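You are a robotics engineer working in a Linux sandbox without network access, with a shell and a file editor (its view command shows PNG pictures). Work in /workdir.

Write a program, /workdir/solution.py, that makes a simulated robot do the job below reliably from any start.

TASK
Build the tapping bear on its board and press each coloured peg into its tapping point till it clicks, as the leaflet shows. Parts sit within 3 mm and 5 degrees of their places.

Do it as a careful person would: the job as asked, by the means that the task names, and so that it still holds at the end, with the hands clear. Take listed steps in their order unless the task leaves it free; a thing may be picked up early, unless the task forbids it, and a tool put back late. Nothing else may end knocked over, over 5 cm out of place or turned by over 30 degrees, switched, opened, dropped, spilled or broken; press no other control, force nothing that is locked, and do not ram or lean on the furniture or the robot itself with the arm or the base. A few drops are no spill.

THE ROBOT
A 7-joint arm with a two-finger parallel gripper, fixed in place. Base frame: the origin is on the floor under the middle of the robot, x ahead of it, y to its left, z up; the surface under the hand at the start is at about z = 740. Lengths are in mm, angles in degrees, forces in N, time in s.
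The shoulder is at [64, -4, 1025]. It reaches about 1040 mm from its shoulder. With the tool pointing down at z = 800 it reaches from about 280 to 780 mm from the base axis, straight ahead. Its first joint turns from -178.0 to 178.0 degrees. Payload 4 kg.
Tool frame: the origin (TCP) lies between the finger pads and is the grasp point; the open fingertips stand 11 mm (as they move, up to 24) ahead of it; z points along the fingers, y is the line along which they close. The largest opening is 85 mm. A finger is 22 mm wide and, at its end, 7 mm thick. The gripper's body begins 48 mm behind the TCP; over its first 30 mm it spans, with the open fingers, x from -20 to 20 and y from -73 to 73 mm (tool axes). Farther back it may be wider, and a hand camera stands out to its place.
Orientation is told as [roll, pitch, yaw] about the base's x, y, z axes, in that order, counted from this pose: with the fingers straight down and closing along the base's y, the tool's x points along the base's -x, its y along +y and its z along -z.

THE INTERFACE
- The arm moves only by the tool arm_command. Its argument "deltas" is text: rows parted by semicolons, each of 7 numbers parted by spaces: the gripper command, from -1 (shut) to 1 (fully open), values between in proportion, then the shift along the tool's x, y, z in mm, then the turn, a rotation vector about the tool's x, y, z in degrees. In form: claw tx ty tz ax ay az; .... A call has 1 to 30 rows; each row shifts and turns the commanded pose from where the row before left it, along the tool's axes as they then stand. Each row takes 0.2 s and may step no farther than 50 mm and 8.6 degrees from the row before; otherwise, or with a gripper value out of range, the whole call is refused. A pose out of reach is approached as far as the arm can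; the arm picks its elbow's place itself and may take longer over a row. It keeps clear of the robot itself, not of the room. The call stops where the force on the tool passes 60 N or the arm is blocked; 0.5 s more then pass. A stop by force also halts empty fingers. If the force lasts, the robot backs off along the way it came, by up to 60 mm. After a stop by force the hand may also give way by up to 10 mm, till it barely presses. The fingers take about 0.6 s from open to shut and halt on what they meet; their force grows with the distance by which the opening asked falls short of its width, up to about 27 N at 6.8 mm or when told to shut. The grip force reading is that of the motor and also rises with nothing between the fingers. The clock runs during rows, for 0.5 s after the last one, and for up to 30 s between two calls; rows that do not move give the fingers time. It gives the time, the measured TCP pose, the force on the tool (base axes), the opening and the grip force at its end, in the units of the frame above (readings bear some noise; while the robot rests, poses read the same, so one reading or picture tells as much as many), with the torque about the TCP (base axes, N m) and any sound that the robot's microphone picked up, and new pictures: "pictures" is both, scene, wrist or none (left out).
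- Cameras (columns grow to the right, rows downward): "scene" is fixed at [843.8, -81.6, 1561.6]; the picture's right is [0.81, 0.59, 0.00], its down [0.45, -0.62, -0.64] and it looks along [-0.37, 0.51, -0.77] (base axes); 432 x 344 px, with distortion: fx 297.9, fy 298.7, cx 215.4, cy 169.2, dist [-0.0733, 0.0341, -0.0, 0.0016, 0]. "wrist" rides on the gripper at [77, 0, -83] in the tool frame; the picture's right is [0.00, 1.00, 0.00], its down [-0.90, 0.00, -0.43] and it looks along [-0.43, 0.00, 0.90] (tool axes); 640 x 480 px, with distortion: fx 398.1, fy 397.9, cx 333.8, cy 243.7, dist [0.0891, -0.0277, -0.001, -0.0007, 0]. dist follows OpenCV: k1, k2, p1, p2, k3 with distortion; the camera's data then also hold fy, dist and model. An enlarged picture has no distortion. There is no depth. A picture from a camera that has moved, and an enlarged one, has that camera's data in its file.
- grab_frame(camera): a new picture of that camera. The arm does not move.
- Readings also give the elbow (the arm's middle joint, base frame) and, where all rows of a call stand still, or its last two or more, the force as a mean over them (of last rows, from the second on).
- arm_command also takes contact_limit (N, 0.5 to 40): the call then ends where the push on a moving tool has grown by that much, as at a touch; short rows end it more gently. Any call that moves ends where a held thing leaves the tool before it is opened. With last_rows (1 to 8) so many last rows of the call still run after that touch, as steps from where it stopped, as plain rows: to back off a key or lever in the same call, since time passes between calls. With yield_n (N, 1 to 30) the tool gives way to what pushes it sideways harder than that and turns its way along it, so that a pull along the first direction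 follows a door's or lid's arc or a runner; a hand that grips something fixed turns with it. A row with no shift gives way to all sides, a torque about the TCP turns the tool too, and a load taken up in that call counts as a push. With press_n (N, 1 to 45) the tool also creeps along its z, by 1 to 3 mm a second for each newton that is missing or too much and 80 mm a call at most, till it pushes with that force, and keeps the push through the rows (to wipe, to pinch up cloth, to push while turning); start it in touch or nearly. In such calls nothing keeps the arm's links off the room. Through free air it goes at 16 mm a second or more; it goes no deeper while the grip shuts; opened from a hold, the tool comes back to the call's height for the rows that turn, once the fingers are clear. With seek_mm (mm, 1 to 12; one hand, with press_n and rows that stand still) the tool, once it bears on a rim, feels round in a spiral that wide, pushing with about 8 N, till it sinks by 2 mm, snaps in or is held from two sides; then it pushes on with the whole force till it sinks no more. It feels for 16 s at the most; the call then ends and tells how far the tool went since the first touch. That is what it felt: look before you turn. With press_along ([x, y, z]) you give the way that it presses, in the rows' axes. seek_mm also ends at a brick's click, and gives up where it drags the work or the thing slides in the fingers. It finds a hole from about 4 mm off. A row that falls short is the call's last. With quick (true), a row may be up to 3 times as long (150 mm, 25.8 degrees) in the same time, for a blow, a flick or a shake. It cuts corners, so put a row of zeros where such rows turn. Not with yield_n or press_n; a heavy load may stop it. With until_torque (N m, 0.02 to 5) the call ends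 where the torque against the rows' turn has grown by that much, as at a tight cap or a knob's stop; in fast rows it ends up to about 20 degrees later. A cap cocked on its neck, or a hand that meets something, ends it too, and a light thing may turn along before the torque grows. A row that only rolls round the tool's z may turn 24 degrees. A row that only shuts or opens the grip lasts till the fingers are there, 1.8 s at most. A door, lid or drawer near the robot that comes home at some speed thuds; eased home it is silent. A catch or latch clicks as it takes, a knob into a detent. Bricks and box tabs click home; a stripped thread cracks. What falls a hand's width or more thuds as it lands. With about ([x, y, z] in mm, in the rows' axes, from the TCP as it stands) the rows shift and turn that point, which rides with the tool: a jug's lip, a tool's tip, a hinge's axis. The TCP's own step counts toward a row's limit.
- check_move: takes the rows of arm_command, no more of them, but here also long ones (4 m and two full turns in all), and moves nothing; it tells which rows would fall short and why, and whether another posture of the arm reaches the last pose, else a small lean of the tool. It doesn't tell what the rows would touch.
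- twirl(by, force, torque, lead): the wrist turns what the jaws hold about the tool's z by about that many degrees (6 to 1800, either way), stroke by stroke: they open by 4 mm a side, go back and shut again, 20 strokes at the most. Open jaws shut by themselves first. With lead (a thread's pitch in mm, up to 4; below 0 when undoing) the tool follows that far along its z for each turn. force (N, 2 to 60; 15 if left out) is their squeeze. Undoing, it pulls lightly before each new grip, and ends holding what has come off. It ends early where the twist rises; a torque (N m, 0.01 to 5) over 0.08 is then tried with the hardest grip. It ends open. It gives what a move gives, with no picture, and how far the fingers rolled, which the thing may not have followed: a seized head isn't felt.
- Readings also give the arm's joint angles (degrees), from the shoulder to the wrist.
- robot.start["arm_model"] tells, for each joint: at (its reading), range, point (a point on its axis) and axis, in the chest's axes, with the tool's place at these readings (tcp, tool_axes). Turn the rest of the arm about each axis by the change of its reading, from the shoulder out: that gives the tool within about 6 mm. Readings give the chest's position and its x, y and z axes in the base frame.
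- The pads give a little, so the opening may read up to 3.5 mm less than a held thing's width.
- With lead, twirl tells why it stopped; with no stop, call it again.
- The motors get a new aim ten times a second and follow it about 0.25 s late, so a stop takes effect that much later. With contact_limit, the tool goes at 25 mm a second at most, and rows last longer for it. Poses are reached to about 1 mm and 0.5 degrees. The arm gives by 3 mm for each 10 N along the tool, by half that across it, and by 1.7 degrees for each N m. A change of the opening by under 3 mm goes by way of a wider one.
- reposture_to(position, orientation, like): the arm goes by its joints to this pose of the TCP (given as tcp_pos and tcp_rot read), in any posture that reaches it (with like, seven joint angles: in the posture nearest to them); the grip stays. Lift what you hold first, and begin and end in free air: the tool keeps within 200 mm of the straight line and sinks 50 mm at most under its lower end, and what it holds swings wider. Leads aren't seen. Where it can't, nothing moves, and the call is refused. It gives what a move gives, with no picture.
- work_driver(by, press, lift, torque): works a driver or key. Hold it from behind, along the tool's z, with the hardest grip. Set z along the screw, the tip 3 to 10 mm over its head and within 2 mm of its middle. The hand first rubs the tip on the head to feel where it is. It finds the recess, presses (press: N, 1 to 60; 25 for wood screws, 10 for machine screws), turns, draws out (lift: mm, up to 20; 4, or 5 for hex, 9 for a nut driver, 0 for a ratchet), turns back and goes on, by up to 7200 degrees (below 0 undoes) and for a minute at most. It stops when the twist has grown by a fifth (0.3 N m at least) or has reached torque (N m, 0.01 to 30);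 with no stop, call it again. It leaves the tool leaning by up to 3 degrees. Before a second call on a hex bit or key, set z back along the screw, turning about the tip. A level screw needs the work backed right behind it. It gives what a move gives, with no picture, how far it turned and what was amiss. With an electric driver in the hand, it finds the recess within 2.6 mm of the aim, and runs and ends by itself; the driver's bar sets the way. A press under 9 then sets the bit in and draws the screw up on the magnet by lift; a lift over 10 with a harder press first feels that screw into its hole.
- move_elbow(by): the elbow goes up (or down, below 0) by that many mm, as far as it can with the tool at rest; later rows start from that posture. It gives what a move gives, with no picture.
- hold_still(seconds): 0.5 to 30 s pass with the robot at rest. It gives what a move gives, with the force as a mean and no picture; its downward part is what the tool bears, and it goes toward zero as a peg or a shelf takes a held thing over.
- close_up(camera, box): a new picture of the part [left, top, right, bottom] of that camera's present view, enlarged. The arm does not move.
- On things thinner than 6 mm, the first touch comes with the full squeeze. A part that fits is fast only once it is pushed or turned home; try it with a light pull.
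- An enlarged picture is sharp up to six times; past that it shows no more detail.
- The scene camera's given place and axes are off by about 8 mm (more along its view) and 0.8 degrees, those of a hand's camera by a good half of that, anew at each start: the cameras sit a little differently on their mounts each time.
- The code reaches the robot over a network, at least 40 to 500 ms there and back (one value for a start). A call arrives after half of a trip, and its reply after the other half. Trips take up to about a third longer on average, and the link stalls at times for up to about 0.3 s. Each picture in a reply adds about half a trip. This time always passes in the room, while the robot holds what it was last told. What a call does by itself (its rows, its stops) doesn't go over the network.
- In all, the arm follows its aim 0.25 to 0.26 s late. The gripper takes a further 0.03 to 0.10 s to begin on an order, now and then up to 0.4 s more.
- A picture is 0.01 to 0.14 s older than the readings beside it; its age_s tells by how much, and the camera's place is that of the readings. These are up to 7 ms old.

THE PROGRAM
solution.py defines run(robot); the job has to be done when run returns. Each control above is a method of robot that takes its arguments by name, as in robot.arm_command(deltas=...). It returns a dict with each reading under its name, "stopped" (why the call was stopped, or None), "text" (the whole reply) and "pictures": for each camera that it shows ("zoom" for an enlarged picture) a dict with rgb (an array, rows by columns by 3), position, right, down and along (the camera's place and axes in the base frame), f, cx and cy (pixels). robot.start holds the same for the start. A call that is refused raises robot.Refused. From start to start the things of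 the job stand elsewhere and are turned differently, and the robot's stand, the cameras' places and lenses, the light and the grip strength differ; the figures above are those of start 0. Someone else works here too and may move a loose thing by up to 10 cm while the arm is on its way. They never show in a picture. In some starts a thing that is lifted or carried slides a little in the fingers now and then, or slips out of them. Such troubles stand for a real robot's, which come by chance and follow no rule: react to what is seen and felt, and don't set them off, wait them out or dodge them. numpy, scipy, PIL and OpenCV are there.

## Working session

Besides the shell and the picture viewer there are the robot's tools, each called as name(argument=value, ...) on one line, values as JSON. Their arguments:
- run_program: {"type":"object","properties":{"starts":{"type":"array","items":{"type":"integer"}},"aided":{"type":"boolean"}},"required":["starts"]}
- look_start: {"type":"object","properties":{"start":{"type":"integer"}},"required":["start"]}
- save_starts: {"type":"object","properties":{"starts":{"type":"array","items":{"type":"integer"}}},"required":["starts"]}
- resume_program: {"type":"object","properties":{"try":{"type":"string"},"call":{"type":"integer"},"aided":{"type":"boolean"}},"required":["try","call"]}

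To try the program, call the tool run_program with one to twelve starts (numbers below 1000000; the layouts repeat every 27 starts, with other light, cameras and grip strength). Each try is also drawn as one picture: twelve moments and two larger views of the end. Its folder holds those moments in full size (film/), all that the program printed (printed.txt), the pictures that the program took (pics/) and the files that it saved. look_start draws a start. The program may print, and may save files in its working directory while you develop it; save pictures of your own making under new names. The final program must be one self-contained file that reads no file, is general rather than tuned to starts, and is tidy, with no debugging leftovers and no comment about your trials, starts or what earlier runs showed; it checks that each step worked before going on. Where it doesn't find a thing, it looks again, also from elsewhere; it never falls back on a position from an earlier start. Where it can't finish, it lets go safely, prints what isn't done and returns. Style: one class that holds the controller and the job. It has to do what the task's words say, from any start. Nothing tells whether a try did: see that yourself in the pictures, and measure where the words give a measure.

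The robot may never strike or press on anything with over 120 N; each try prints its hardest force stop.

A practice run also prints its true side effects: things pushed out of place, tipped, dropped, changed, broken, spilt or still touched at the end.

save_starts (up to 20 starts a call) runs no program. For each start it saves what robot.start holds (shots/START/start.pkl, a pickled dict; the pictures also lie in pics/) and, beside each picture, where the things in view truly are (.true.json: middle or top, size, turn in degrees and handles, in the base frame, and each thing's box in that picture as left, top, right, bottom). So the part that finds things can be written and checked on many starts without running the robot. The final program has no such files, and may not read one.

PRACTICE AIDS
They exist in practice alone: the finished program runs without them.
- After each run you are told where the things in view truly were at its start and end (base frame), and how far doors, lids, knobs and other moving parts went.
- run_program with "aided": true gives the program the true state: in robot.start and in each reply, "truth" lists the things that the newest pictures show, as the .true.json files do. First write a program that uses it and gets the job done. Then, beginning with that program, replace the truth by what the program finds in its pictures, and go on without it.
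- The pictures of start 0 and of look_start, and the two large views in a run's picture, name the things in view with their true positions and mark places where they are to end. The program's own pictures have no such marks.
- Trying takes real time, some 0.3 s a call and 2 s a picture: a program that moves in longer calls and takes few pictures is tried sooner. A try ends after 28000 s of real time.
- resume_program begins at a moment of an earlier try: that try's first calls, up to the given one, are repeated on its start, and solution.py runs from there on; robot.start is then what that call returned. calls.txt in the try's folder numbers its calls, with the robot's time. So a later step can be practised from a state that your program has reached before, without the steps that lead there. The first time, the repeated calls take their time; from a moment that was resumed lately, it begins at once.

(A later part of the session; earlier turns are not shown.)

View /workdir/dev/m5.png

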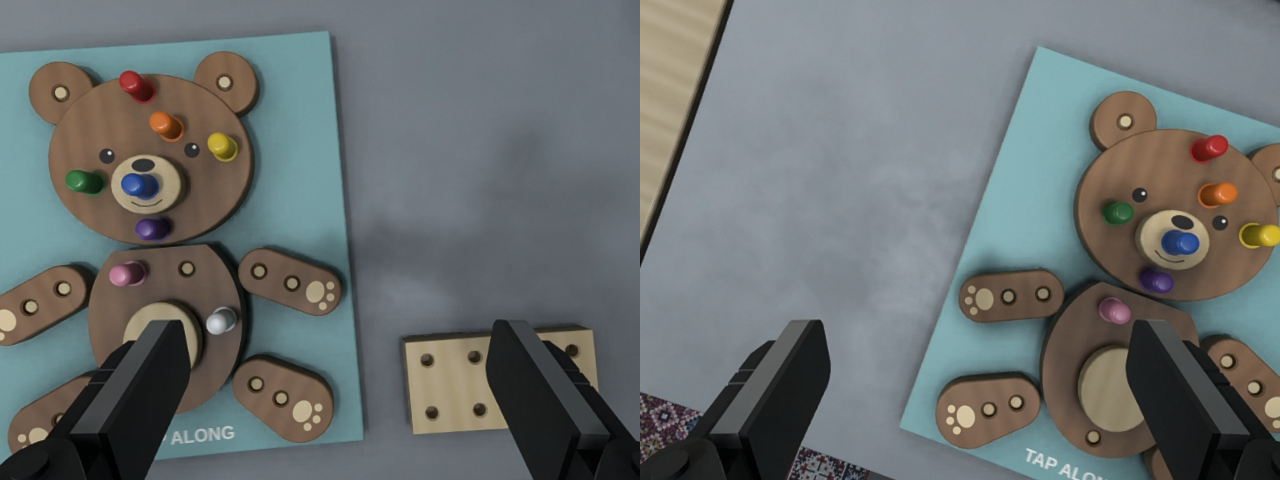

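run_program(starts=[279,280,281,282,283,284,285,286,287])

```text
start 279: the program ran to its end; ended at 669 s after 307 calls; force stops 0; side effects: none; picture: runs/036_start279/film.png
truly, at the start (base frame, mm): bear board middle [481.0, 467.0, 754.0], turned -45.0 degrees; bear body middle [724.0, 351.0, 754.0], turned -47.0 degrees; bear head middle [375.0, 727.0, 754.0], turned -56.0 degrees; bear arm middle [606.0, 302.0, 748.0], turned -17.0 degrees; bear arm middle [258.0, 655.0, 748.0], turned -56.0 degrees; bear leg middle [243.0, 539.0, 748.0], turned -114.0 degrees; bear leg middle [157.0, 616.0, 748.0], turned -123.0 degrees; red peg middle [653.0, 220.0, 755.0], turned -35.0 degrees; orange peg middle [719.0, 109.0, 755.0], turned 169.0 degrees; yellow peg middle [653.0, 156.0, 755.0], turned 143.0 degrees; green peg middle [807.0, 505.0, 755.0], turned -147.0 degrees; blue peg middle [750.0, 226.0, 755.0], turned 106.0 degrees; purple peg middle [717.0, 203.0, 755.0], turned 84.0 degrees; pink peg middle [331.0, 342.0, 755.0], turned 148.0 degrees; white peg middle [610.0, 103.0, 755.0], turned -128.0 degrees
truly, at the end (base frame, mm): bear board middle [481.0, 467.0, 754.0], turned -45.0 degrees; bear body middle [440.0, 427.0, 768.0], turned -45.0 degrees; bear head middle [533.0, 519.0, 768.0], turned -45.0 degrees; bear arm middle [524.0, 380.0, 762.0], turned -70.0 degrees; bear arm middle [395.0, 511.0, 762.0], turned 160.0 degrees; bear leg middle [455.0, 329.0, 762.0], turned -80.0 degrees; bear leg middle [343.0, 441.0, 762.0], turned 169.0 degrees; red peg middle [564.0, 549.0, 775.0], turned -5.0 degrees; orange peg middle [556.0, 517.0, 776.0], turned -161.0 degrees; yellow peg middle [570.0, 479.0, 775.0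], turned -172.0 degrees; green peg middle [489.0, 534.0, 775.0], turned -102.0 degrees; blue peg middle [514.0, 499.0, 788.0], turned 137.0 degrees; purple peg middle [493.0, 479.0, 775.0], turned 114.0 degrees; pink peg middle [457.0, 472.0, 775.0], turned 148.0 degrees; white peg middle [473.0, 400.0, 775.0], turned -174.0 degrees; leaflet middle [684.0, 732.0, 873.0], turned -37.0 degrees
left leg: it slipped out of the fingers
The bear is built and all its pegs are home.

start 280: the program ran to its end; ended at 740 s after 303 calls; force stops 0; side effects: none; picture: runs/036_start280/film.png
truly, at the start (base frame, mm): bear board middle [481.0, 396.0, 754.0], turned -45.0 degrees; bear body middle [763.0, 288.0, 754.0], turned -156.0 degrees; bear head middle [364.0, 635.0, 754.0], turned -51.0 degrees; bear arm middle [691.0, 55.0, 748.0], turned -102.0 degrees; bear arm middle [216.0, 584.0, 748.0], turned -148.0 degrees; bear leg middle [265.0, 482.0, 748.0], turned -136.0 degrees; bear leg middle [133.0, 497.0, 748.0], turned -21.0 degrees; red peg middle [614.0, 277.0, 755.0], turned 135.0 degrees; orange peg middle [581.0, 33.0, 755.0], turned -172.0 degrees; yellow peg middle [526.0, 87.0, 755.0], turned -92.0 degrees; green peg middle [481.0, 146.0, 755.0], turned -85.0 degrees; blue peg middle [597.0, 238.0, 755.0], turned -35.0 degrees; purple peg middle [667.0, 236.0, 755.0], turned 22.0 degrees; pink peg middle [761.0, 105.0, 755.0], turned 145.0 degrees; white peg middle [698.0, 195.0, 755.0], turned -119.0 degrees; peg block middle [569.0, 138.0, 748.0], turned -45.0 degrees
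truly, at the end (base frame, mm): bear board middle [481.0, 396.0, 754.0], turned -45.0 degrees; bear body middle [441.0, 356.0, 768.0], turned -45.0 degrees; bear head middle [533.0, 448.0, 768.0], turned -45.0 degrees; bear arm middle [524.0, 310.0, 762.0], turned -70.0 degrees; bear arm middle [395.0, 440.0, 762.0], turned 160.0 degrees; bear leg middle [455.0, 258.0, 762.0], turned -79.0 degrees; bear leg middle [343.0, 371.0, 762.0], turned 170.0 degrees; red peg middle [563.0, 478.0, 775.0], turned 150.0 degrees; orange peg middle [556.0, 446.0, 775.0], turned -142.0 degrees; yellow peg middle [570.0, 408.0, 775.0], turned -22.0 degrees; green peg middle [489.0, 463.0, 776.0], turned 5.0 degrees; blue peg middle [514.0, 429.0, 787.0], turned -20.0 degrees; purple peg middle [493.0, 408.0, 776.0], turned 97.0 degrees; pink peg middle [457.0, 401.0, 775.0], turned 176.0 degrees; white peg middle [474.0, 329.0, 775.0], turned -165.0 degrees; leaflet middle [749.0, 608.0, 873.0], turned -53.0 degrees
head: it slipped out of the fingers
The bear is built and all its pegs are home.

start 281: the program ran to its end; ended at 616 s after 299 calls; force stops 0; side effects: none; picture: runs/036_start281/film.png
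truly, at the start (base frame, mm): bear board middle [579.0, 400.0, 754.0], turned -46.0 degrees; bear body middle [810.0, 288.0, 754.0], turned -46.0 degrees; bear head middle [458.0, 667.0, 754.0], turned 124.0 degrees; bear arm middle [805.0, 125.0, 748.0], turned 25.0 degrees; bear arm middle [354.0, 569.0, 748.0], turned 139.0 degrees; bear leg middle [331.0, 452.0, 748.0], turned -106.0 degrees; bear leg middle [246.0, 533.0, 748.0], turned -20.0 degrees; red peg middle [728.0, 54.0, 755.0], turned 48.0 degrees; orange peg middle [724.0, 165.0, 755.0], turned -121.0 degrees; yellow peg middle [454.0, 249.0, 755.0], turned -173.0 degrees; green peg middle [556.0, 130.0, 755.0], turned -3.0 degrees; blue peg middle [750.0, 222.0, 755.0], turned -122.0 degrees; purple peg middle [330.0, 353.0, 755.0], turned 94.0 degrees; pink peg middle [702.0, 198.0, 755.0], turned 86.0 degrees; white peg middle [588.0, 92.0, 755.0], turned -155.0 degrees
truly, at the end (base frame, mm): bear board middle [579.0, 400.0, 754.0], turned -46.0 degrees; bear body middle [538.0, 360.0, 768.0], turned -46.0 degrees; bear head middle [633.0, 451.0, 768.0], turned -46.0 degrees; bear arm middle [621.0, 313.0, 762.0], turned -71.0 degrees; bear arm middle [494.0, 446.0, 762.0], turned 158.0 degrees; bear leg middle [550.0, 263.0, 762.0], turned -81.0 degrees; bear leg middle [441.0, 378.0, 762.0], turned 168.0 degrees; red peg middle [664.0, 480.0, 776.0], turned 92.0 degrees; orange peg middle [655.0, 449.0, 775.0], turned -61.0 degrees; yellow peg middle [669.0, 410.0, 775.0], turned -84.0 degrees; green peg middle [589.0, 467.0, 775.0], turned 85.0 degrees; blue peg middle [613.0, 432.0, 787.0], turned -109.0 degrees; purple peg middle [592.0, 412.0, 775.0], turned 78.0 degrees; pink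 peg middle [556.0, 405.0, 775.0], turned 114.0 degrees; white peg middle [570.0, 333.0, 775.0], turned 173.0 degrees; leaflet middle [861.0, 585.0, 873.0], turned -52.0 degrees
The bear is built and all its pegs are home.

start 282: the program ran to its end; ended at 767 s after 298 calls; force stops 0; side effects: none; picture: runs/036_start282/film.png
truly, at the start (base frame, mm): bear board middle [416.0, 413.0, 754.0], turned -43.0 degrees; bear body middle [626.0, 289.0, 754.0], turned -36.0 degrees; bear head middle [373.0, 746.0, 754.0], turned 74.0 degrees; bear arm middle [516.0, 223.0, 748.0], turned 129.0 degrees; bear arm middle [244.0, 557.0, 748.0], turned 136.0 degrees; bear leg middle [156.0, 450.0, 748.0], turned -138.0 degrees; bear leg middle [71.0, 567.0, 748.0], turned 146.0 degrees; red peg middle [578.0, 147.0, 755.0], turned -62.0 degrees; orange peg middle [447.0, 114.0, 755.0], turned -106.0 degrees; yellow peg middle [585.0, 44.0, 755.0], turned 9.0 degrees; green peg middle [556.0, 56.0, 747.0], turned 54.0 degrees; blue peg middle [643.0, 145.0, 755.0], turned -52.0 degrees; purple peg middle [316.0, 242.0, 755.0], turned 72.0 degrees; pink peg middle [551.0, 3.0, 755.0], turned 100.0 degrees; white peg middle [416.0, 155.0, 755.0], turned -71.0 degrees; peg block middle [499.0, 138.0, 748.0], turned -45.0 degrees
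truly, at the end (base frame, mm): bear board middle [416.0, 413.0, 754.0], turned -43.0 degrees; bear body middle [377.0, 372.0, 768.0], turned -43.0 degrees; bear head middle [467.0, 467.0, 768.0], turned -43.0 degrees; bear arm middle [462.0, 329.0, 762.0], turned -68.0 degrees; bear arm middle [329.0, 455.0, 762.0], turned 161.0 degrees; bear leg middle [395.0, 275.0, 762.0], turned -78.0 degrees; bear leg middle [279.0, 384.0, 762.0], turned 172.0 degrees; red peg middle [496.0, 498.0, 775.0], turned -30.0 degrees; orange peg middle [490.0, 466.0, 775.0], turned -74.0 degrees; yellow peg middle [505.0, 429.0, 775.0], turned 71.0 degrees; green peg middle [423.0, 481.0, 775.0], turned 44.0 degrees; blue peg middle [449.0, 447.0, 788.0], turned -20.0 degrees; purple peg middle [428.0, 426.0, 775.0], turned 74.0 degrees; pink peg middle [393.0, 418.0, 776.0], turned 147.0 degrees; white peg middle [411.0, 346.0, 775.0], turned 50.0 degrees; leaflet middle [678.0, 581.0, 873.0], turned -44.0 degrees
The bear is built and all its pegs are home.

start 283: the program ran to its end; ended at 599 s after 279 calls; force stops 0; side effects: none; picture: runs/036_start283/film.png
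truly, at the start (base frame, mm): bear board middle [447.0, 384.0, 754.0], turned -43.0 degrees; bear body middle [737.0, 268.0, 754.0], turned 6.0 degrees; bear head middle [312.0, 603.0, 754.0], turned -52.0 degrees; bear arm middle [631.0, 197.0, 748.0], turned -29.0 degrees; bear arm middle [200.0, 529.0, 748.0], turned 108.0 degrees; bear leg middle [151.0, 385.0, 748.0], turned 148.0 degrees; bear leg middle [105.0, 485.0, 748.0], turned -146.0 degrees; red peg middle [630.0, -40.0, 755.0], turned -11.0 degrees; orange peg middle [716.0, 119.0, 755.0], turned 58.0 degrees; yellow peg middle [340.0, 188.0, 755.0], turned -39.0 degrees; green peg middle [610.0, 126.0, 755.0], turned -135.0 degrees; blue peg middle [450.0, 82.0, 755.0], turned -126.0 degrees; purple peg middle [657.0, 111.0, 755.0], turned -170.0 degrees; pink peg middle [657.0, 5.0, 755.0], turned -170.0 degrees; white peg middle [593.0, 0.0, 755.0], turned 118.0 degrees; peg block middle [534.0, 103.0, 748.0], turned -45.0 degrees
truly, at the end (base frame, mm): bear board middle [447.0, 384.0, 754.0], turned -43.0 degrees; bear body middle [409.0, 342.0, 768.0], turned -43.0 degrees; bear head middle [498.0, 438.0, 768.0], turned -43.0 degrees; bear arm middle [494.0, 299.0, 762.0], turned -68.0 degrees; bear arm middle [359.0, 425.0, 762.0], turned 162.0 degrees; bear leg middle [427.0, 245.0, 762.0], turned -77.0 degrees; bear leg middle [310.0, 353.0, 762.0], turned 172.0 degrees; red peg middle [527.0, 469.0, 775.0], turned 36.0 degrees; orange peg middle [520.0, 437.0, 775.0], turned 91.0 degrees; yellow peg middle [535.0, 399.0, 776.0], turned -7.0 degrees; green peg middle [453.0, 452.0, 775.0], turned -28.0 degrees; blue peg middle [479.0, 418.0, 787.0], turned -109.0 degrees; purple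 peg middle [459.0, 396.0, 775.0], turned -138.0 degrees; pink peg middle [424.0, 387.0, 775.0], turned -123.0 degrees; white peg middle [442.0, 317.0, 775.0], turned 104.0 degrees; leaflet middle [733.0, 569.0, 873.0], turned -44.0 degrees
The bear is built and all its pegs are home.

start 284: the program ran to its end; ended at 828 s after 356 calls; force stops 0; side effects: none; picture: runs/036_start284/film.png
truly, at the start (base frame, mm): bear board middle [495.0, 398.0, 754.0], turned -42.0 degrees; bear body middle [719.0, 301.0, 754.0], turned -36.0 degrees; bear head middle [367.0, 641.0, 754.0], turned -61.0 degrees; bear arm middle [654.0, 206.0, 748.0], turned -40.0 degrees; bear arm middle [287.0, 531.0, 748.0], turned 135.0 degrees; bear leg middle [259.0, 443.0, 748.0], turned -136.0 degrees; bear leg middle [203.0, 501.0, 748.0], turned -143.0 degrees; red peg middle [552.0, 74.0, 755.0], turned -126.0 degrees; orange peg middle [616.0, 185.0, 747.0], turned -45.0 degrees; yellow peg middle [589.0, 20.0, 755.0], turned -5.0 degrees; green peg middle [741.0, 108.0, 755.0], turned -55.0 degrees; blue peg middle [748.0, 190.0, 755.0], turned 2.0 degrees; purple peg middle [573.0, 225.0, 755.0], turned 122.0 degrees; pink peg middle [445.0, 179.0, 755.0], turned -135.0 degrees; white peg middle [718.0, 67.0, 755.0], turned -80.0 degrees; peg block middle [569.0, 138.0, 748.0], turned -45.0 degrees
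truly, at the end (base frame, mm): bear board middle [495.0, 398.0, 754.0], turned -43.0 degrees; bear body middle [457.0, 356.0, 768.0], turned -42.0 degrees; bear head middle [546.0, 452.0, 768.0], turned -42.0 degrees; bear arm middle [543.0, 314.0, 762.0], turned -68.0 degrees; bear arm middle [407.0, 438.0, 762.0], turned 162.0 degrees; bear leg middle [476.0, 259.0, 762.0], turned -77.0 degrees; bear leg middle [359.0, 367.0, 762.0], turned 172.0 degrees; red peg middle [574.0, 484.0, 775.0], turned -122.0 degrees; orange peg middle [568.0, 452.0, 775.0], turned 47.0 degrees; yellow peg middle [584.0, 414.0, 775.0], turned -171.0 degrees; green peg middle [501.0, 465.0, 775.0], turned 43.0 degrees; blue peg middle [527.0, 432.0, 787.0], turned 20.0 degrees; purple peg middle [508.0, 410.0, 775.0], turned 139.0 degrees; pink peg middle [472.0, 402.0, 775.0], turned -120.0 degrees; white peg middle [491.0, 331.0, 775.0], turned -93.0 degrees; leaflet middle [648.0, 705.0, 873.0], turned -35.0 degrees
The bear is built and all its pegs are home.

start 285: the program ran to its end; ended at 656 s after 285 calls; force stops 0; side effects: none; picture: runs/036_start285/film.png
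truly, at the start (base frame, mm): bear board middle [670.0, 240.0, 754.0], turned -90.0 degrees; bear body middle [714.0, 11.0, 754.0], turned 20.0 degrees; bear head middle [755.0, 497.0, 754.0], turned -104.0 degrees; bear arm middle [582.0, -150.0, 748.0], turned -6.0 degrees; bear arm middle [631.0, 570.0, 748.0], turned 84.0 degrees; bear leg middle [564.0, 475.0, 748.0], turned -164.0 degrees; bear leg middle [532.0, 563.0, 748.0], turned -174.0 degrees; red peg middle [786.0, -116.0, 755.0], turned -130.0 degrees; orange peg middle [482.0, 138.0, 755.0], turned 5.0 degrees; yellow peg middle [610.0, 50.0, 755.0], turned -156.0 degrees; green peg middle [477.0, -2.0, 755.0], turned 150.0 degrees; blue peg middle [523.0, -102.0, 755.0], turned -153.0 degrees; purple peg middle [702.0, -133.0, 755.0], turned 93.0 degrees; pink peg middle [516.0, 77.0, 755.0], turned -27.0 degrees; white peg middle [482.0, 75.0, 755.0], turned -101.0 degrees; peg block middle [550.0, -5.0, 748.0], turned -90.0 degrees
truly, at the end (base frame, mm): bear board middle [670.0, 240.0, 754.0], turned -90.0 degrees; bear body middle [613.0, 240.0, 768.0], turned -90.0 degrees; bear head middle [744.0, 240.0, 768.0], turned -90.0 degrees; bear arm middle [640.0, 148.0, 762.0], turned -115.0 degrees; bear arm middle [640.0, 332.0, 762.0], turned 115.0 degrees; bear leg middle [554.0, 160.0, 762.0], turned -125.0 degrees; bear leg middle [555.0, 320.0, 762.0], turned 124.0 degrees; red peg middle [787.0, 240.0, 775.0], turned -70.0 degrees; orange peg middle [759.0, 223.0, 775.0], turned 65.0 degrees; yellow peg middle [742.0, 186.0, 775.0], turned -141.0 degrees; green peg middle [724.0, 282.0, 775.0], turned 135.0 degrees; blue peg middle [717.0, 240.0, 787.0], turned -79.0 degrees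; purple peg middle [687.0, 240.0, 775.0], turned 108.0 degrees; pink peg middle [657.0, 260.0, 776.0], turned -43.0 degrees; white peg middle [618.0, 198.0, 775.0], turned -11.0 degrees; leaflet middle [971.0, 270.0, 873.0], turned -93.0 degrees
head: the head is no longer where it was
The bear is built and all its pegs are home.

start 286: the program ran to its end; ended at 622 s after 281 calls; force stops 0; side effects: none; picture: runs/036_start286/film.png
truly, at the start (base frame, mm): bear board middle [410.0, 396.0, 754.0], turned -45.0 degrees; bear body middle [687.0, 258.0, 754.0], turned 158.0 degrees; bear head middle [367.0, 727.0, 754.0], turned -134.0 degrees; bear arm middle [547.0, 203.0, 748.0], turned -44.0 degrees; bear arm middle [263.0, 545.0, 748.0], turned 135.0 degrees; bear leg middle [166.0, 450.0, 748.0], turned -117.0 degrees; bear leg middle [76.0, 511.0, 748.0], turned 28.0 degrees; red peg middle [589.0, 140.0, 755.0], turned -119.0 degrees; orange peg middle [313.0, 224.0, 755.0], turned -116.0 degrees; yellow peg middle [634.0, 153.0, 755.0], turned 123.0 degrees; green peg middle [211.0, 321.0, 755.0], turned -52.0 degrees; blue peg middle [583.0, 10.0, 755.0], turned -146.0 degrees; purple peg middle [561.0, 284.0, 755.0], turned -171.0 degrees; pink peg middle [606.0, 61.0, 755.0], turned -79.0 degrees; white peg middle [508.0, 257.0, 755.0], turned -76.0 degrees
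truly, at the end (base frame, mm): bear board middle [410.0, 396.0, 754.0], turned -45.0 degrees; bear body middle [370.0, 356.0, 768.0], turned -45.0 degrees; bear head middle [463.0, 448.0, 768.0], turned -45.0 degrees; bear arm middle [454.0, 310.0, 762.0], turned -70.0 degrees; bear arm middle [324.0, 440.0, 762.0], turned 160.0 degrees; bear leg middle [384.0, 258.0, 762.0], turned -81.0 degrees; bear leg middle [273.0, 371.0, 762.0], turned 170.0 degrees; red peg middle [493.0, 478.0, 775.0], turned -89.0 degrees; orange peg middle [485.0, 447.0, 775.0], turned -116.0 degrees; yellow peg middle [499.0, 408.0, 775.0], turned 168.0 degrees; green peg middle [418.0, 463.0, 775.0], turned -157.0 degrees; blue peg middle [443.0, 429.0, 787.0], turned -102.0 degrees; purple peg middle [422.0, 408.0, 775.0], turned -156.0 degrees; pink peg middle [387.0, 401.0, 775.0], turned -35.0 degrees; white peg middle [404.0, 329.0, 775.0], turned -136.0 degrees; leaflet middle [714.0, 540.0, 873.0], turned -42.0 degrees
The bear is built and all its pegs are home.

start 287: the program ran to its end; ended at 616 s after 282 calls; force stops 0; side effects: none; picture: runs/036_start287/film.png
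truly, at the start (base frame, mm): bear board middle [406.0, 408.0, 754.0], turned -48.0 degrees; bear body middle [648.0, 289.0, 754.0], turned -31.0 degrees; bear head middle [281.0, 637.0, 754.0], turned -49.0 degrees; bear arm middle [572.0, 199.0, 748.0], turned -61.0 degrees; bear arm middle [198.0, 514.0, 748.0], turned 134.0 degrees; bear leg middle [141.0, 465.0, 748.0], turned -136.0 degrees; bear leg middle [108.0, 575.0, 748.0], turned 50.0 degrees; red peg middle [638.0, 152.0, 755.0], turned 87.0 degrees; orange peg middle [568.0, 17.0, 755.0], turned 89.0 degrees; yellow peg middle [341.0, 192.0, 755.0], turned 149.0 degrees; green peg middle [455.0, 110.0, 755.0], turned 136.0 degrees; blue peg middle [695.0, 162.0, 755.0], turned -107.0 degrees; purple peg middle [642.0, 50.0, 755.0], turned -143.0 degrees; pink peg middle [506.0, 259.0, 755.0], turned 5.0 degrees; white peg middle [617.0, 77.0, 755.0], turned 37.0 degrees
truly, at the end (base frame, mm): bear board middle [406.0, 408.0, 754.0], turned -48.0 degrees; bear body middle [364.0, 370.0, 768.0], turned -48.0 degrees; bear head middle [461.0, 458.0, 768.0], turned -48.0 degrees; bear arm middle [446.0, 320.0, 762.0], turned -73.0 degrees; bear arm middle [322.0, 456.0, 762.0], turned 157.0 degrees; bear leg middle [374.0, 272.0, 762.0], turned -82.0 degrees; bear leg middle [267.0, 390.0, 762.0], turned 167.0 degrees; red peg middle [493.0, 487.0, 775.0], turned 114.0 degrees; orange peg middle [483.0, 455.0, 776.0], turned 131.0 degrees; yellow peg middle [496.0, 416.0, 775.0], turned 177.0 degrees; green peg middle [418.0, 475.0, 775.0], turned 57.0 degrees; blue peg middle [441.0, 439.0, 788.0], turned -79.0 degrees; purple peg middle [419.0, 419.0, 775.0], turned -71.0 degrees; pink peg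 middle [383.0, 414.0, 775.0], turned 17.0 degrees; white peg middle [395.0, 342.0, 775.0], turned -10.0 degrees; leaflet middle [703.0, 604.0, 873.0], turned -59.0 degrees
The bear is built and all its pegs are home.
```

```bash
cd /workdir && cmp solution.py runs/036_start287/solution.py && echo same
```

```text
same
```

run_program(starts=[288,289,290,291,292,293,294,295,296])

```text
start 288: the program ran to its end; ended at 692 s after 311 calls; force stops 0; side effects: none; picture: runs/037_start288/film.png
truly, at the start (base frame, mm): bear board middle [437.0, 360.0, 754.0], turned -46.0 degrees; bear body middle [682.0, 287.0, 754.0], turned -38.0 degrees; bear head middle [360.0, 654.0, 754.0], turned -42.0 degrees; bear arm middle [740.0, 142.0, 748.0], turned -135.0 degrees; bear arm middle [238.0, 567.0, 748.0], turned 108.0 degrees; bear leg middle [198.0, 427.0, 748.0], turned -151.0 degrees; bear leg middle [126.0, 500.0, 748.0], turned -74.0 degrees; red peg middle [676.0, 88.0, 755.0], turned -127.0 degrees; orange peg middle [623.0, 47.0, 755.0], turned 102.0 degrees; yellow peg middle [463.0, 153.0, 755.0], turned 47.0 degrees; green peg middle [573.0, 174.0, 755.0], turned 55.0 degrees; blue peg middle [640.0, -53.0, 755.0], turned 155.0 degrees; purple peg middle [364.0, 169.0, 755.0], turned -169.0 degrees; pink peg middle [450.0, 107.0, 755.0], turned -156.0 degrees; white peg middle [651.0, 171.0, 755.0], turned -103.0 degrees
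truly, at the end (base frame, mm): bear board middle [437.0, 360.0, 754.0], turned -46.0 degrees; bear body middle [396.0, 321.0, 768.0], turned -46.0 degrees; bear head middle [490.0, 411.0, 768.0], turned -46.0 degrees; bear arm middle [479.0, 273.0, 762.0], turned -71.0 degrees; bear arm middle [351.0, 405.0, 762.0], turned 159.0 degrees; bear leg middle [409.0, 222.0, 762.0], turned -81.0 degrees; bear leg middle [298.0, 337.0, 762.0], turned 168.0 degrees; red peg middle [520.0, 441.0, 775.0], turned -98.0 degrees; orange peg middle [512.0, 409.0, 775.0], turned 146.0 degrees; yellow peg middle [526.0, 371.0, 775.0], turned 90.0 degrees; green peg middle [446.0, 427.0, 775.0], turned 17.0 degrees; blue peg middle [470.0, 392.0, 787.0], turned -161.0 degrees; purple peg middle [449.0, 371.0, 775.0], turned -155.0 degrees; pink peg middle [413.0, 366.0, 775.0], turned -128.0 degrees; white peg middle [428.0, 294.0, 776.0], turned -134.0 degrees; leaflet middle [685.0, 612.0, 873.0], turned -45.0 degrees
green peg: it slipped out of the fingers
The bear is built and all its pegs are home.

start 289: the program ran to its end; ended at 698 s after 302 calls; force stops 0; side effects: none; picture: runs/037_start289/film.png
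truly, at the start (base frame, mm): bear board middle [496.0, 498.0, 754.0], turned -49.0 degrees; bear body middle [698.0, 370.0, 754.0], turned -32.0 degrees; bear head middle [359.0, 738.0, 754.0], turned 123.0 degrees; bear arm middle [795.0, 261.0, 748.0], turned 149.0 degrees; bear arm middle [302.0, 618.0, 748.0], turned 125.0 degrees; bear leg middle [210.0, 540.0, 748.0], turned -10.0 degrees; bear leg middle [215.0, 677.0, 748.0], turned -131.0 degrees; red peg middle [563.0, 131.0, 755.0], turned 153.0 degrees; orange peg middle [737.0, 227.0, 755.0], turned -120.0 degrees; yellow peg middle [669.0, 161.0, 755.0], turned 156.0 degrees; green peg middle [653.0, 260.0, 755.0], turned 51.0 degrees; blue peg middle [608.0, 284.0, 755.0], turned 45.0 degrees; purple peg middle [456.0, 217.0, 755.0], turned 62.0 degrees; pink peg middle [644.0, 119.0, 755.0], turned 69.0 degrees; white peg middle [516.0, 169.0, 755.0], turned -51.0 degrees; peg block middle [569.0, 209.0, 748.0], turned -45.0 degrees
truly, at the end (base frame, mm): bear board middle [496.0, 498.0, 754.0], turned -49.0 degrees; bear body middle [453.0, 461.0, 768.0], turned -49.0 degrees; bear head middle [552.0, 547.0, 768.0], turned -49.0 degrees; bear arm middle [534.0, 409.0, 762.0], turned -74.0 degrees; bear arm middle [413.0, 548.0, 762.0], turned 156.0 degrees; bear leg middle [460.0, 362.0, 762.0], turned -84.0 degrees; bear leg middle [357.0, 484.0, 762.0], turned 165.0 degrees; red peg middle [585.0, 574.0, 776.0], turned -122.0 degrees; orange peg middle [575.0, 543.0, 775.0], turned -94.0 degrees; yellow peg middle [586.0, 504.0, 775.0], turned -164.0 degrees; green peg middle [510.0, 565.0, 776.0], turned 108.0 degrees; blue peg middle [531.0, 529.0, 787.0], turned 55.0 degrees; purple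 peg middle [509.0, 510.0, 775.0], turned 73.0 degrees; pink peg middle [473.0, 504.0, 775.0], turned 95.0 degrees; white peg middle [484.0, 432.0, 775.0], turned -86.0 degrees; leaflet middle [775.0, 652.0, 873.0], turned -48.0 degrees
The bear is built and all its pegs are home.

start 290: the program ran to its end; ended at 767 s after 321 calls; force stops 0; side effects: none; picture: runs/037_start290/film.png
truly, at the start (base frame, mm): bear board middle [494.0, 476.0, 754.0], turned -46.0 degrees; bear body middle [744.0, 358.0, 754.0], turned -120.0 degrees; bear head middle [359.0, 713.0, 754.0], turned -56.0 degrees; bear arm middle [631.0, 278.0, 748.0], turned -41.0 degrees; bear arm middle [267.0, 619.0, 748.0], turned 137.0 degrees; bear leg middle [232.0, 530.0, 748.0], turned -139.0 degrees; bear leg middle [173.0, 602.0, 748.0], turned -122.0 degrees; red peg middle [675.0, 211.0, 755.0], turned -69.0 degrees; orange peg middle [453.0, 254.0, 755.0], turned -56.0 degrees; yellow peg middle [509.0, 187.0, 755.0], turned -127.0 degrees; green peg middle [722.0, 147.0, 755.0], turned -95.0 degrees; blue peg middle [601.0, 347.0, 755.0], turned -135.0 degrees; purple peg middle [722.0, 215.0, 755.0], turned -146.0 degrees; pink peg middle [759.0, 230.0, 755.0], turned -89.0 degrees; white peg middle [537.0, 302.0, 747.0], turned -140.0 degrees; peg block middle [579.0, 208.0, 748.0], turned -48.0 degrees
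truly, at the end (base frame, mm): bear board middle [494.0, 476.0, 754.0], turned -46.0 degrees; bear body middle [454.0, 436.0, 768.0], turned -46.0 degrees; bear head middle [547.0, 529.0, 768.0], turned -46.0 degrees; bear arm middle [537.0, 390.0, 762.0], turned -71.0 degrees; bear arm middle [409.0, 521.0, 762.0], turned 159.0 degrees; bear leg middle [467.0, 339.0, 762.0], turned -80.0 degrees; bear leg middle [356.0, 453.0, 762.0], turned 169.0 degrees; red peg middle [578.0, 558.0, 775.0], turned -39.0 degrees; orange peg middle [570.0, 526.0, 775.0], turned -103.0 degrees; yellow peg middle [583.0, 488.0, 775.0], turned -52.0 degrees; green peg middle [503.0, 544.0, 775.0], turned 10.0 degrees; blue peg middle [528.0, 509.0, 787.0], turned -121.0 degrees; purple peg middle [507.0, 489.0, 775.0], turned -117.0 degrees; pink peg middle [471.0, 481.0, 775.0], turned -60.0 degrees; white peg middle [486.0, 409.0, 776.0], turned 179.0 degrees; leaflet middle [730.0, 725.0, 873.0], turned -30.0 degrees
right arm: the arm is no longer where it was
The bear is built and all its pegs are home.

start 291: the program ran to its end; ended at 822 s after 352 calls; force stops 0; side effects: none; picture: runs/037_start291/film.png
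truly, at the start (base frame, mm): bear board middle [481.0, 467.0, 754.0], turned -45.0 degrees; bear body middle [752.0, 376.0, 754.0], turned 121.0 degrees; bear head middle [379.0, 712.0, 754.0], turned -50.0 degrees; bear arm middle [732.0, 173.0, 748.0], turned -4.0 degrees; bear arm middle [279.0, 642.0, 748.0], turned 147.0 degrees; bear leg middle [251.0, 522.0, 748.0], turned -112.0 degrees; bear leg middle [164.0, 582.0, 748.0], turned -136.0 degrees; red peg middle [629.0, 353.0, 755.0], turned 101.0 degrees; orange peg middle [638.0, 72.0, 755.0], turned 72.0 degrees; yellow peg middle [617.0, 294.0, 755.0], turned -145.0 degrees; green peg middle [506.0, 188.0, 755.0], turned 114.0 degrees; blue peg middle [674.0, 57.0, 755.0], turned -63.0 degrees; purple peg middle [378.0, 315.0, 755.0], turned -57.0 degrees; pink peg middle [649.0, 279.0, 755.0], turned -55.0 degrees; white peg middle [704.0, 277.0, 755.0], turned 172.0 degrees
truly, at the end (base frame, mm): bear board middle [481.0, 467.0, 754.0], turned -45.0 degrees; bear body middle [440.0, 426.0, 768.0], turned -45.0 degrees; bear head middle [533.0, 520.0, 768.0], turned -45.0 degrees; bear arm middle [524.0, 381.0, 762.0], turned -70.0 degrees; bear arm middle [394.0, 510.0, 762.0], turned 160.0 degrees; bear leg middle [456.0, 329.0, 762.0], turned -79.0 degrees; bear leg middle [343.0, 441.0, 762.0], turned 170.0 degrees; red peg middle [563.0, 549.0, 775.0], turned 115.0 degrees; orange peg middle [555.0, 518.0, 775.0], turned 116.0 degrees; yellow peg middle [569.0, 480.0, 775.0], turned -85.0 degrees; green peg middle [489.0, 535.0, 775.0], turned 159.0 degrees; blue peg middle [514.0, 500.0, 787.0], turned -75.0 degrees; purple peg middle [493.0, 480.0, 775.0], turned -57.0 degrees;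 pink peg middle [457.0, 471.0, 775.0], turned -39.0 degrees; white peg middle [474.0, 400.0, 776.0], turned 124.0 degrees; leaflet middle [697.0, 748.0, 873.0], turned -47.0 degrees
blue peg: it slipped out of the fingers
The bear is built and all its pegs are home.

start 292: the program ran to its end; ended at 625 s after 280 calls; force stops 0; side effects: none; picture: runs/037_start292/film.png
truly, at the start (base frame, mm): bear board middle [445.0, 361.0, 754.0], turned -45.0 degrees; bear body middle [677.0, 269.0, 754.0], turned 34.0 degrees; bear head middle [329.0, 599.0, 754.0], turned -51.0 degrees; bear arm middle [738.0, 147.0, 748.0], turned -113.0 degrees; bear arm middle [212.0, 541.0, 748.0], turned 137.0 degrees; bear leg middle [182.0, 409.0, 748.0], turned 105.0 degrees; bear leg middle [116.0, 496.0, 748.0], turned 155.0 degrees; red peg middle [330.0, 207.0, 755.0], turned 175.0 degrees; orange peg middle [502.0, 36.0, 755.0], turned 65.0 degrees; yellow peg middle [591.0, 203.0, 755.0], turned 110.0 degrees; green peg middle [424.0, 127.0, 755.0], turned -116.0 degrees; blue peg middle [637.0, 13.0, 755.0], turned -29.0 degrees; purple peg middle [672.0, 115.0, 755.0], turned -21.0 degrees; pink peg middle [469.0, 80.0, 755.0], turned -48.0 degrees; white peg middle [688.0, 38.0, 755.0], turned -11.0 degrees
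truly, at the end (base frame, mm): bear board middle [445.0, 361.0, 754.0], turned -45.0 degrees; bear body middle [405.0, 320.0, 768.0], turned -45.0 degrees; bear head middle [498.0, 413.0, 768.0], turned -45.0 degrees; bear arm middle [489.0, 274.0, 762.0], turned -70.0 degrees; bear arm middle [359.0, 405.0, 762.0], turned 160.0 degrees; bear leg middle [420.0, 223.0, 762.0], turned -80.0 degrees; bear leg middle [307.0, 335.0, 762.0], turned 169.0 degrees; red peg middle [528.0, 443.0, 775.0], turned -140.0 degrees; orange peg middle [520.0, 411.0, 775.0], turned 95.0 degrees; yellow peg middle [534.0, 373.0, 775.0], turned 155.0 degrees; green peg middle [453.0, 428.0, 776.0], turned 169.0 degrees; blue peg middle [478.0, 394.0, 787.0], turned 16.0 degrees; purple peg middle [457.0, 372.0, 776.0], turned 9.0 degrees; pink peg middle [422.0, 365.0, 775.0], turned -19.0 degrees; white peg middle [438.0, 294.0, 775.0], turned -25.0 degrees; leaflet middle [606.0, 641.0, 873.0], turned -36.0 degrees
The bear is built and all its pegs are home.

start 293: the program ran to its end; ended at 638 s after 282 calls; force stops 0; side effects: none; picture: runs/037_start293/film.png
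truly, at the start (base frame, mm): bear board middle [540.0, 373.0, 754.0], turned -42.0 degrees; bear body middle [828.0, 275.0, 754.0], turned -160.0 degrees; bear head middle [405.0, 612.0, 754.0], turned -53.0 degrees; bear arm middle [747.0, 40.0, 748.0], turned -172.0 degrees; bear arm middle [287.0, 533.0, 748.0], turned 145.0 degrees; bear leg middle [275.0, 422.0, 748.0], turned -163.0 degrees; bear leg middle [198.0, 490.0, 748.0], turned -110.0 degrees; red peg middle [608.0, 17.0, 755.0], turned 109.0 degrees; orange peg middle [663.0, -16.0, 755.0], turned 45.0 degrees; yellow peg middle [452.0, 183.0, 755.0], turned 132.0 degrees; green peg middle [511.0, 102.0, 755.0], turned 15.0 degrees; blue peg middle [732.0, 191.0, 755.0], turned 155.0 degrees; purple peg middle [803.0, 156.0, 755.0], turned 123.0 degrees; pink peg middle [489.0, 148.0, 755.0], turned 154.0 degrees; peg block middle [605.0, 103.0, 748.0], turned -45.0 degrees; blue lead middle [852.0, -99.0, 742.0]
truly, at the end (base frame, mm): bear board middle [540.0, 373.0, 754.0], turned -42.0 degrees; bear body middle [502.0, 330.0, 768.0], turned -42.0 degrees; bear head middle [590.0, 428.0, 768.0], turned -42.0 degrees; bear arm middle [589.0, 289.0, 762.0], turned -67.0 degrees; bear arm middle [452.0, 412.0, 762.0], turned 163.0 degrees; bear leg middle [522.0, 234.0, 762.0], turned -76.0 degrees; bear leg middle [404.0, 341.0, 762.0], turned 173.0 degrees; red peg middle [618.0, 459.0, 775.0], turned 143.0 degrees; orange peg middle [612.0, 427.0, 775.0], turned 77.0 degrees; yellow peg middle [628.0, 390.0, 775.0], turned 164.0 degrees; green peg middle [545.0, 441.0, 775.0], turned -27.0 degrees; blue peg middle [572.0, 407.0, 787.0], turned 172.0 degrees; purple peg middle [551.0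, 385.0, 775.0], turned 156.0 degrees; pink peg middle [517.0, 376.0, 775.0], turned -173.0 degrees; white peg middle [536.0, 306.0, 776.0], turned -56.0 degrees; leaflet middle [673.0, 666.0, 873.0], turned -52.0 degrees
The bear is built and all its pegs are home.

start 294: the program ran to its end; ended at 588 s after 284 calls; force stops 0; side effects: none; picture: runs/037_start294/film.png
truly, at the start (base frame, mm): bear board middle [421.0, 479.0, 754.0], turned -46.0 degrees; bear body middle [671.0, 393.0, 754.0], turned -48.0 degrees; bear head middle [290.0, 702.0, 754.0], turned -50.0 degrees; bear arm middle [610.0, 244.0, 748.0], turned 126.0 degrees; bear arm middle [216.0, 595.0, 748.0], turned 137.0 degrees; bear leg middle [173.0, 521.0, 748.0], turned -142.0 degrees; bear leg middle [100.0, 581.0, 748.0], turned -42.0 degrees; red peg middle [575.0, 58.0, 755.0], turned 74.0 degrees; orange peg middle [539.0, 291.0, 755.0], turned -175.0 degrees; yellow peg middle [478.0, 131.0, 755.0], turned 31.0 degrees; green peg middle [760.0, 357.0, 755.0], turned 102.0 degrees; blue peg middle [689.0, 196.0, 755.0], turned 31.0 degrees; purple peg middle [263.0, 360.0, 755.0], turned -140.0 degrees; pink peg middle [352.0, 281.0, 755.0], turned -115.0 degrees; white peg middle [640.0, 179.0, 755.0], turned -40.0 degrees; peg block middle [499.0, 209.0, 748.0], turned -45.0 degrees
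truly, at the end (base frame, mm): bear board middle [421.0, 479.0, 754.0], turned -46.0 degrees; bear body middle [380.0, 440.0, 768.0], turned -46.0 degrees; bear head middle [475.0, 530.0, 768.0], turned -46.0 degrees; bear arm middle [463.0, 392.0, 762.0], turned -71.0 degrees; bear arm middle [335.0, 524.0, 762.0], turned 159.0 degrees; bear leg middle [393.0, 341.0, 762.0], turned -81.0 degrees; bear leg middle [283.0, 456.0, 762.0], turned 168.0 degrees; red peg middle [505.0, 560.0, 775.0], turned 119.0 degrees; orange peg middle [497.0, 528.0, 775.0], turned -161.0 degrees; yellow peg middle [511.0, 490.0, 775.0], turned 75.0 degrees; green peg middle [431.0, 546.0, 775.0], turned -169.0 degrees; blue peg middle [455.0, 511.0, 787.0], turned 59.0 degrees; purple peg middle [434.0, 490.0, 775.0], turned -140.0 degrees; pink peg middle [398.0, 485.0, 775.0], turned -116.0 degrees; white peg middle [413.0, 413.0, 775.0], turned -86.0 degrees; leaflet middle [590.0, 769.0, 873.0], turned -32.0 degrees
The bear is built and all its pegs are home.

start 295: the program ran to its end; ended at 686 s after 286 calls; force stops 0; side effects: none; picture: runs/037_start295/film.png
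truly, at the start (base frame, mm): bear board middle [520.0, 190.0, 754.0], turned -90.0 degrees; bear body middle [688.0, -75.0, 754.0], turned 71.0 degrees; bear head middle [647.0, 438.0, 754.0], turned -95.0 degrees; bear arm middle [512.0, -125.0, 748.0], turned 173.0 degrees; bear arm middle [492.0, 475.0, 748.0], turned 82.0 degrees; bear leg middle [386.0, 411.0, 748.0], turned -172.0 degrees; bear leg middle [390.0, 527.0, 748.0], turned 123.0 degrees; red peg middle [330.0, 124.0, 755.0], turned -153.0 degrees; orange peg middle [330.0, -20.0, 755.0], turned 113.0 degrees; yellow peg middle [482.0, -54.0, 755.0], turned 133.0 degrees; green peg middle [502.0, -19.0, 755.0], turned -2.0 degrees; blue peg middle [542.0, 18.0, 755.0], turned 116.0 degrees; purple peg middle [706.0, 187.0, 755.0], turned -66.0 degrees; pink peg middle [370.0, -154.0, 755.0], turned 105.0 degrees; white peg middle [526.0, -62.0, 755.0], turned 99.0 degrees; peg block middle [400.0, -55.0, 748.0], turned -90.0 degrees
truly, at the end (base frame, mm): bear board middle [520.0, 190.0, 754.0], turned -90.0 degrees; bear body middle [463.0, 190.0, 768.0], turned -90.0 degrees; bear head middle [594.0, 190.0, 768.0], turned -90.0 degrees; bear arm middle [490.0, 98.0, 762.0], turned -115.0 degrees; bear arm middle [490.0, 282.0, 762.0], turned 115.0 degrees; bear leg middle [405.0, 111.0, 762.0], turned -125.0 degrees; bear leg middle [405.0, 270.0, 762.0], turned 125.0 degrees; red peg middle [637.0, 190.0, 775.0], turned -156.0 degrees; orange peg middle [608.0, 173.0, 775.0], turned 113.0 degrees; yellow peg middle [592.0, 136.0, 776.0], turned 133.0 degrees; green peg middle [574.0, 232.0, 776.0], turned 52.0 degrees; blue peg middle [567.0, 190.0, 787.0], turned 132.0 degrees;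 purple peg middle [537.0, 190.0, 776.0], turned -110.0 degrees; pink peg middle [507.0, 210.0, 775.0], turned 135.0 degrees; white peg middle [468.0, 149.0, 776.0], turned -141.0 degrees; leaflet middle [836.0, 229.0, 873.0], turned -90.0 degrees
red peg: it slipped out of the fingers
The bear is built and all its pegs are home.

start 296: the program ran to its end; ended at 760 s after 291 calls; force stops 0; side effects: none; picture: runs/037_start296/film.png
truly, at the start (base frame, mm): bear board middle [445.0, 431.0, 754.0], turned -45.0 degrees; bear body middle [737.0, 349.0, 754.0], turned 147.0 degrees; bear head middle [370.0, 709.0, 754.0], turned -141.0 degrees; bear arm middle [704.0, 175.0, 748.0], turned -151.0 degrees; bear arm middle [264.0, 603.0, 748.0], turned 120.0 degrees; bear leg middle [201.0, 479.0, 748.0], turned 174.0 degrees; bear leg middle [146.0, 577.0, 748.0], turned -57.0 degrees; red peg middle [589.0, 65.0, 755.0], turned 88.0 degrees; orange peg middle [525.0, 103.0, 755.0], turned 84.0 degrees; yellow peg middle [587.0, 249.0, 755.0], turned -15.0 degrees; green peg middle [646.0, 262.0, 755.0], turned -81.0 degrees; blue peg middle [632.0, 196.0, 755.0], turned -164.0 degrees; purple peg middle [489.0, 136.0, 755.0], turned -170.0 degrees; pink peg middle [638.0, 45.0, 755.0], turned -47.0 degrees; white peg middle [608.0, 303.0, 755.0], turned 3.0 degrees
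truly, at the end (base frame, mm): bear board middle [445.0, 431.0, 754.0], turned -45.0 degrees; bear body middle [405.0, 391.0, 768.0], turned -45.0 degrees; bear head middle [498.0, 484.0, 768.0], turned -45.0 degrees; bear arm middle [489.0, 345.0, 762.0], turned -70.0 degrees; bear arm middle [359.0, 476.0, 762.0], turned 160.0 degrees; bear leg middle [421.0, 293.0, 762.0], turned -79.0 degrees; bear leg middle [307.0, 406.0, 762.0], turned 169.0 degrees; red peg middle [528.0, 514.0, 775.0], turned 131.0 degrees; orange peg middle [520.0, 482.0, 775.0], turned 114.0 degrees; yellow peg middle [534.0, 444.0, 775.0], turned 15.0 degrees; green peg middle [453.0, 500.0, 776.0], turned -7.0 degrees; blue peg middle [478.0, 465.0, 787.0], turned -134.0 degrees; purple peg middle [457.0, 444.0, 776.0], turned -141.0 degrees; pink peg middle [422.0, 436.0, 775.0], turned -2.0 degrees; white peg middle [438.0, 365.0, 775.0], turned -42.0 degrees; leaflet middle [659.0, 709.0, 873.0], turned -44.0 degrees
The bear is built and all its pegs are home.
```

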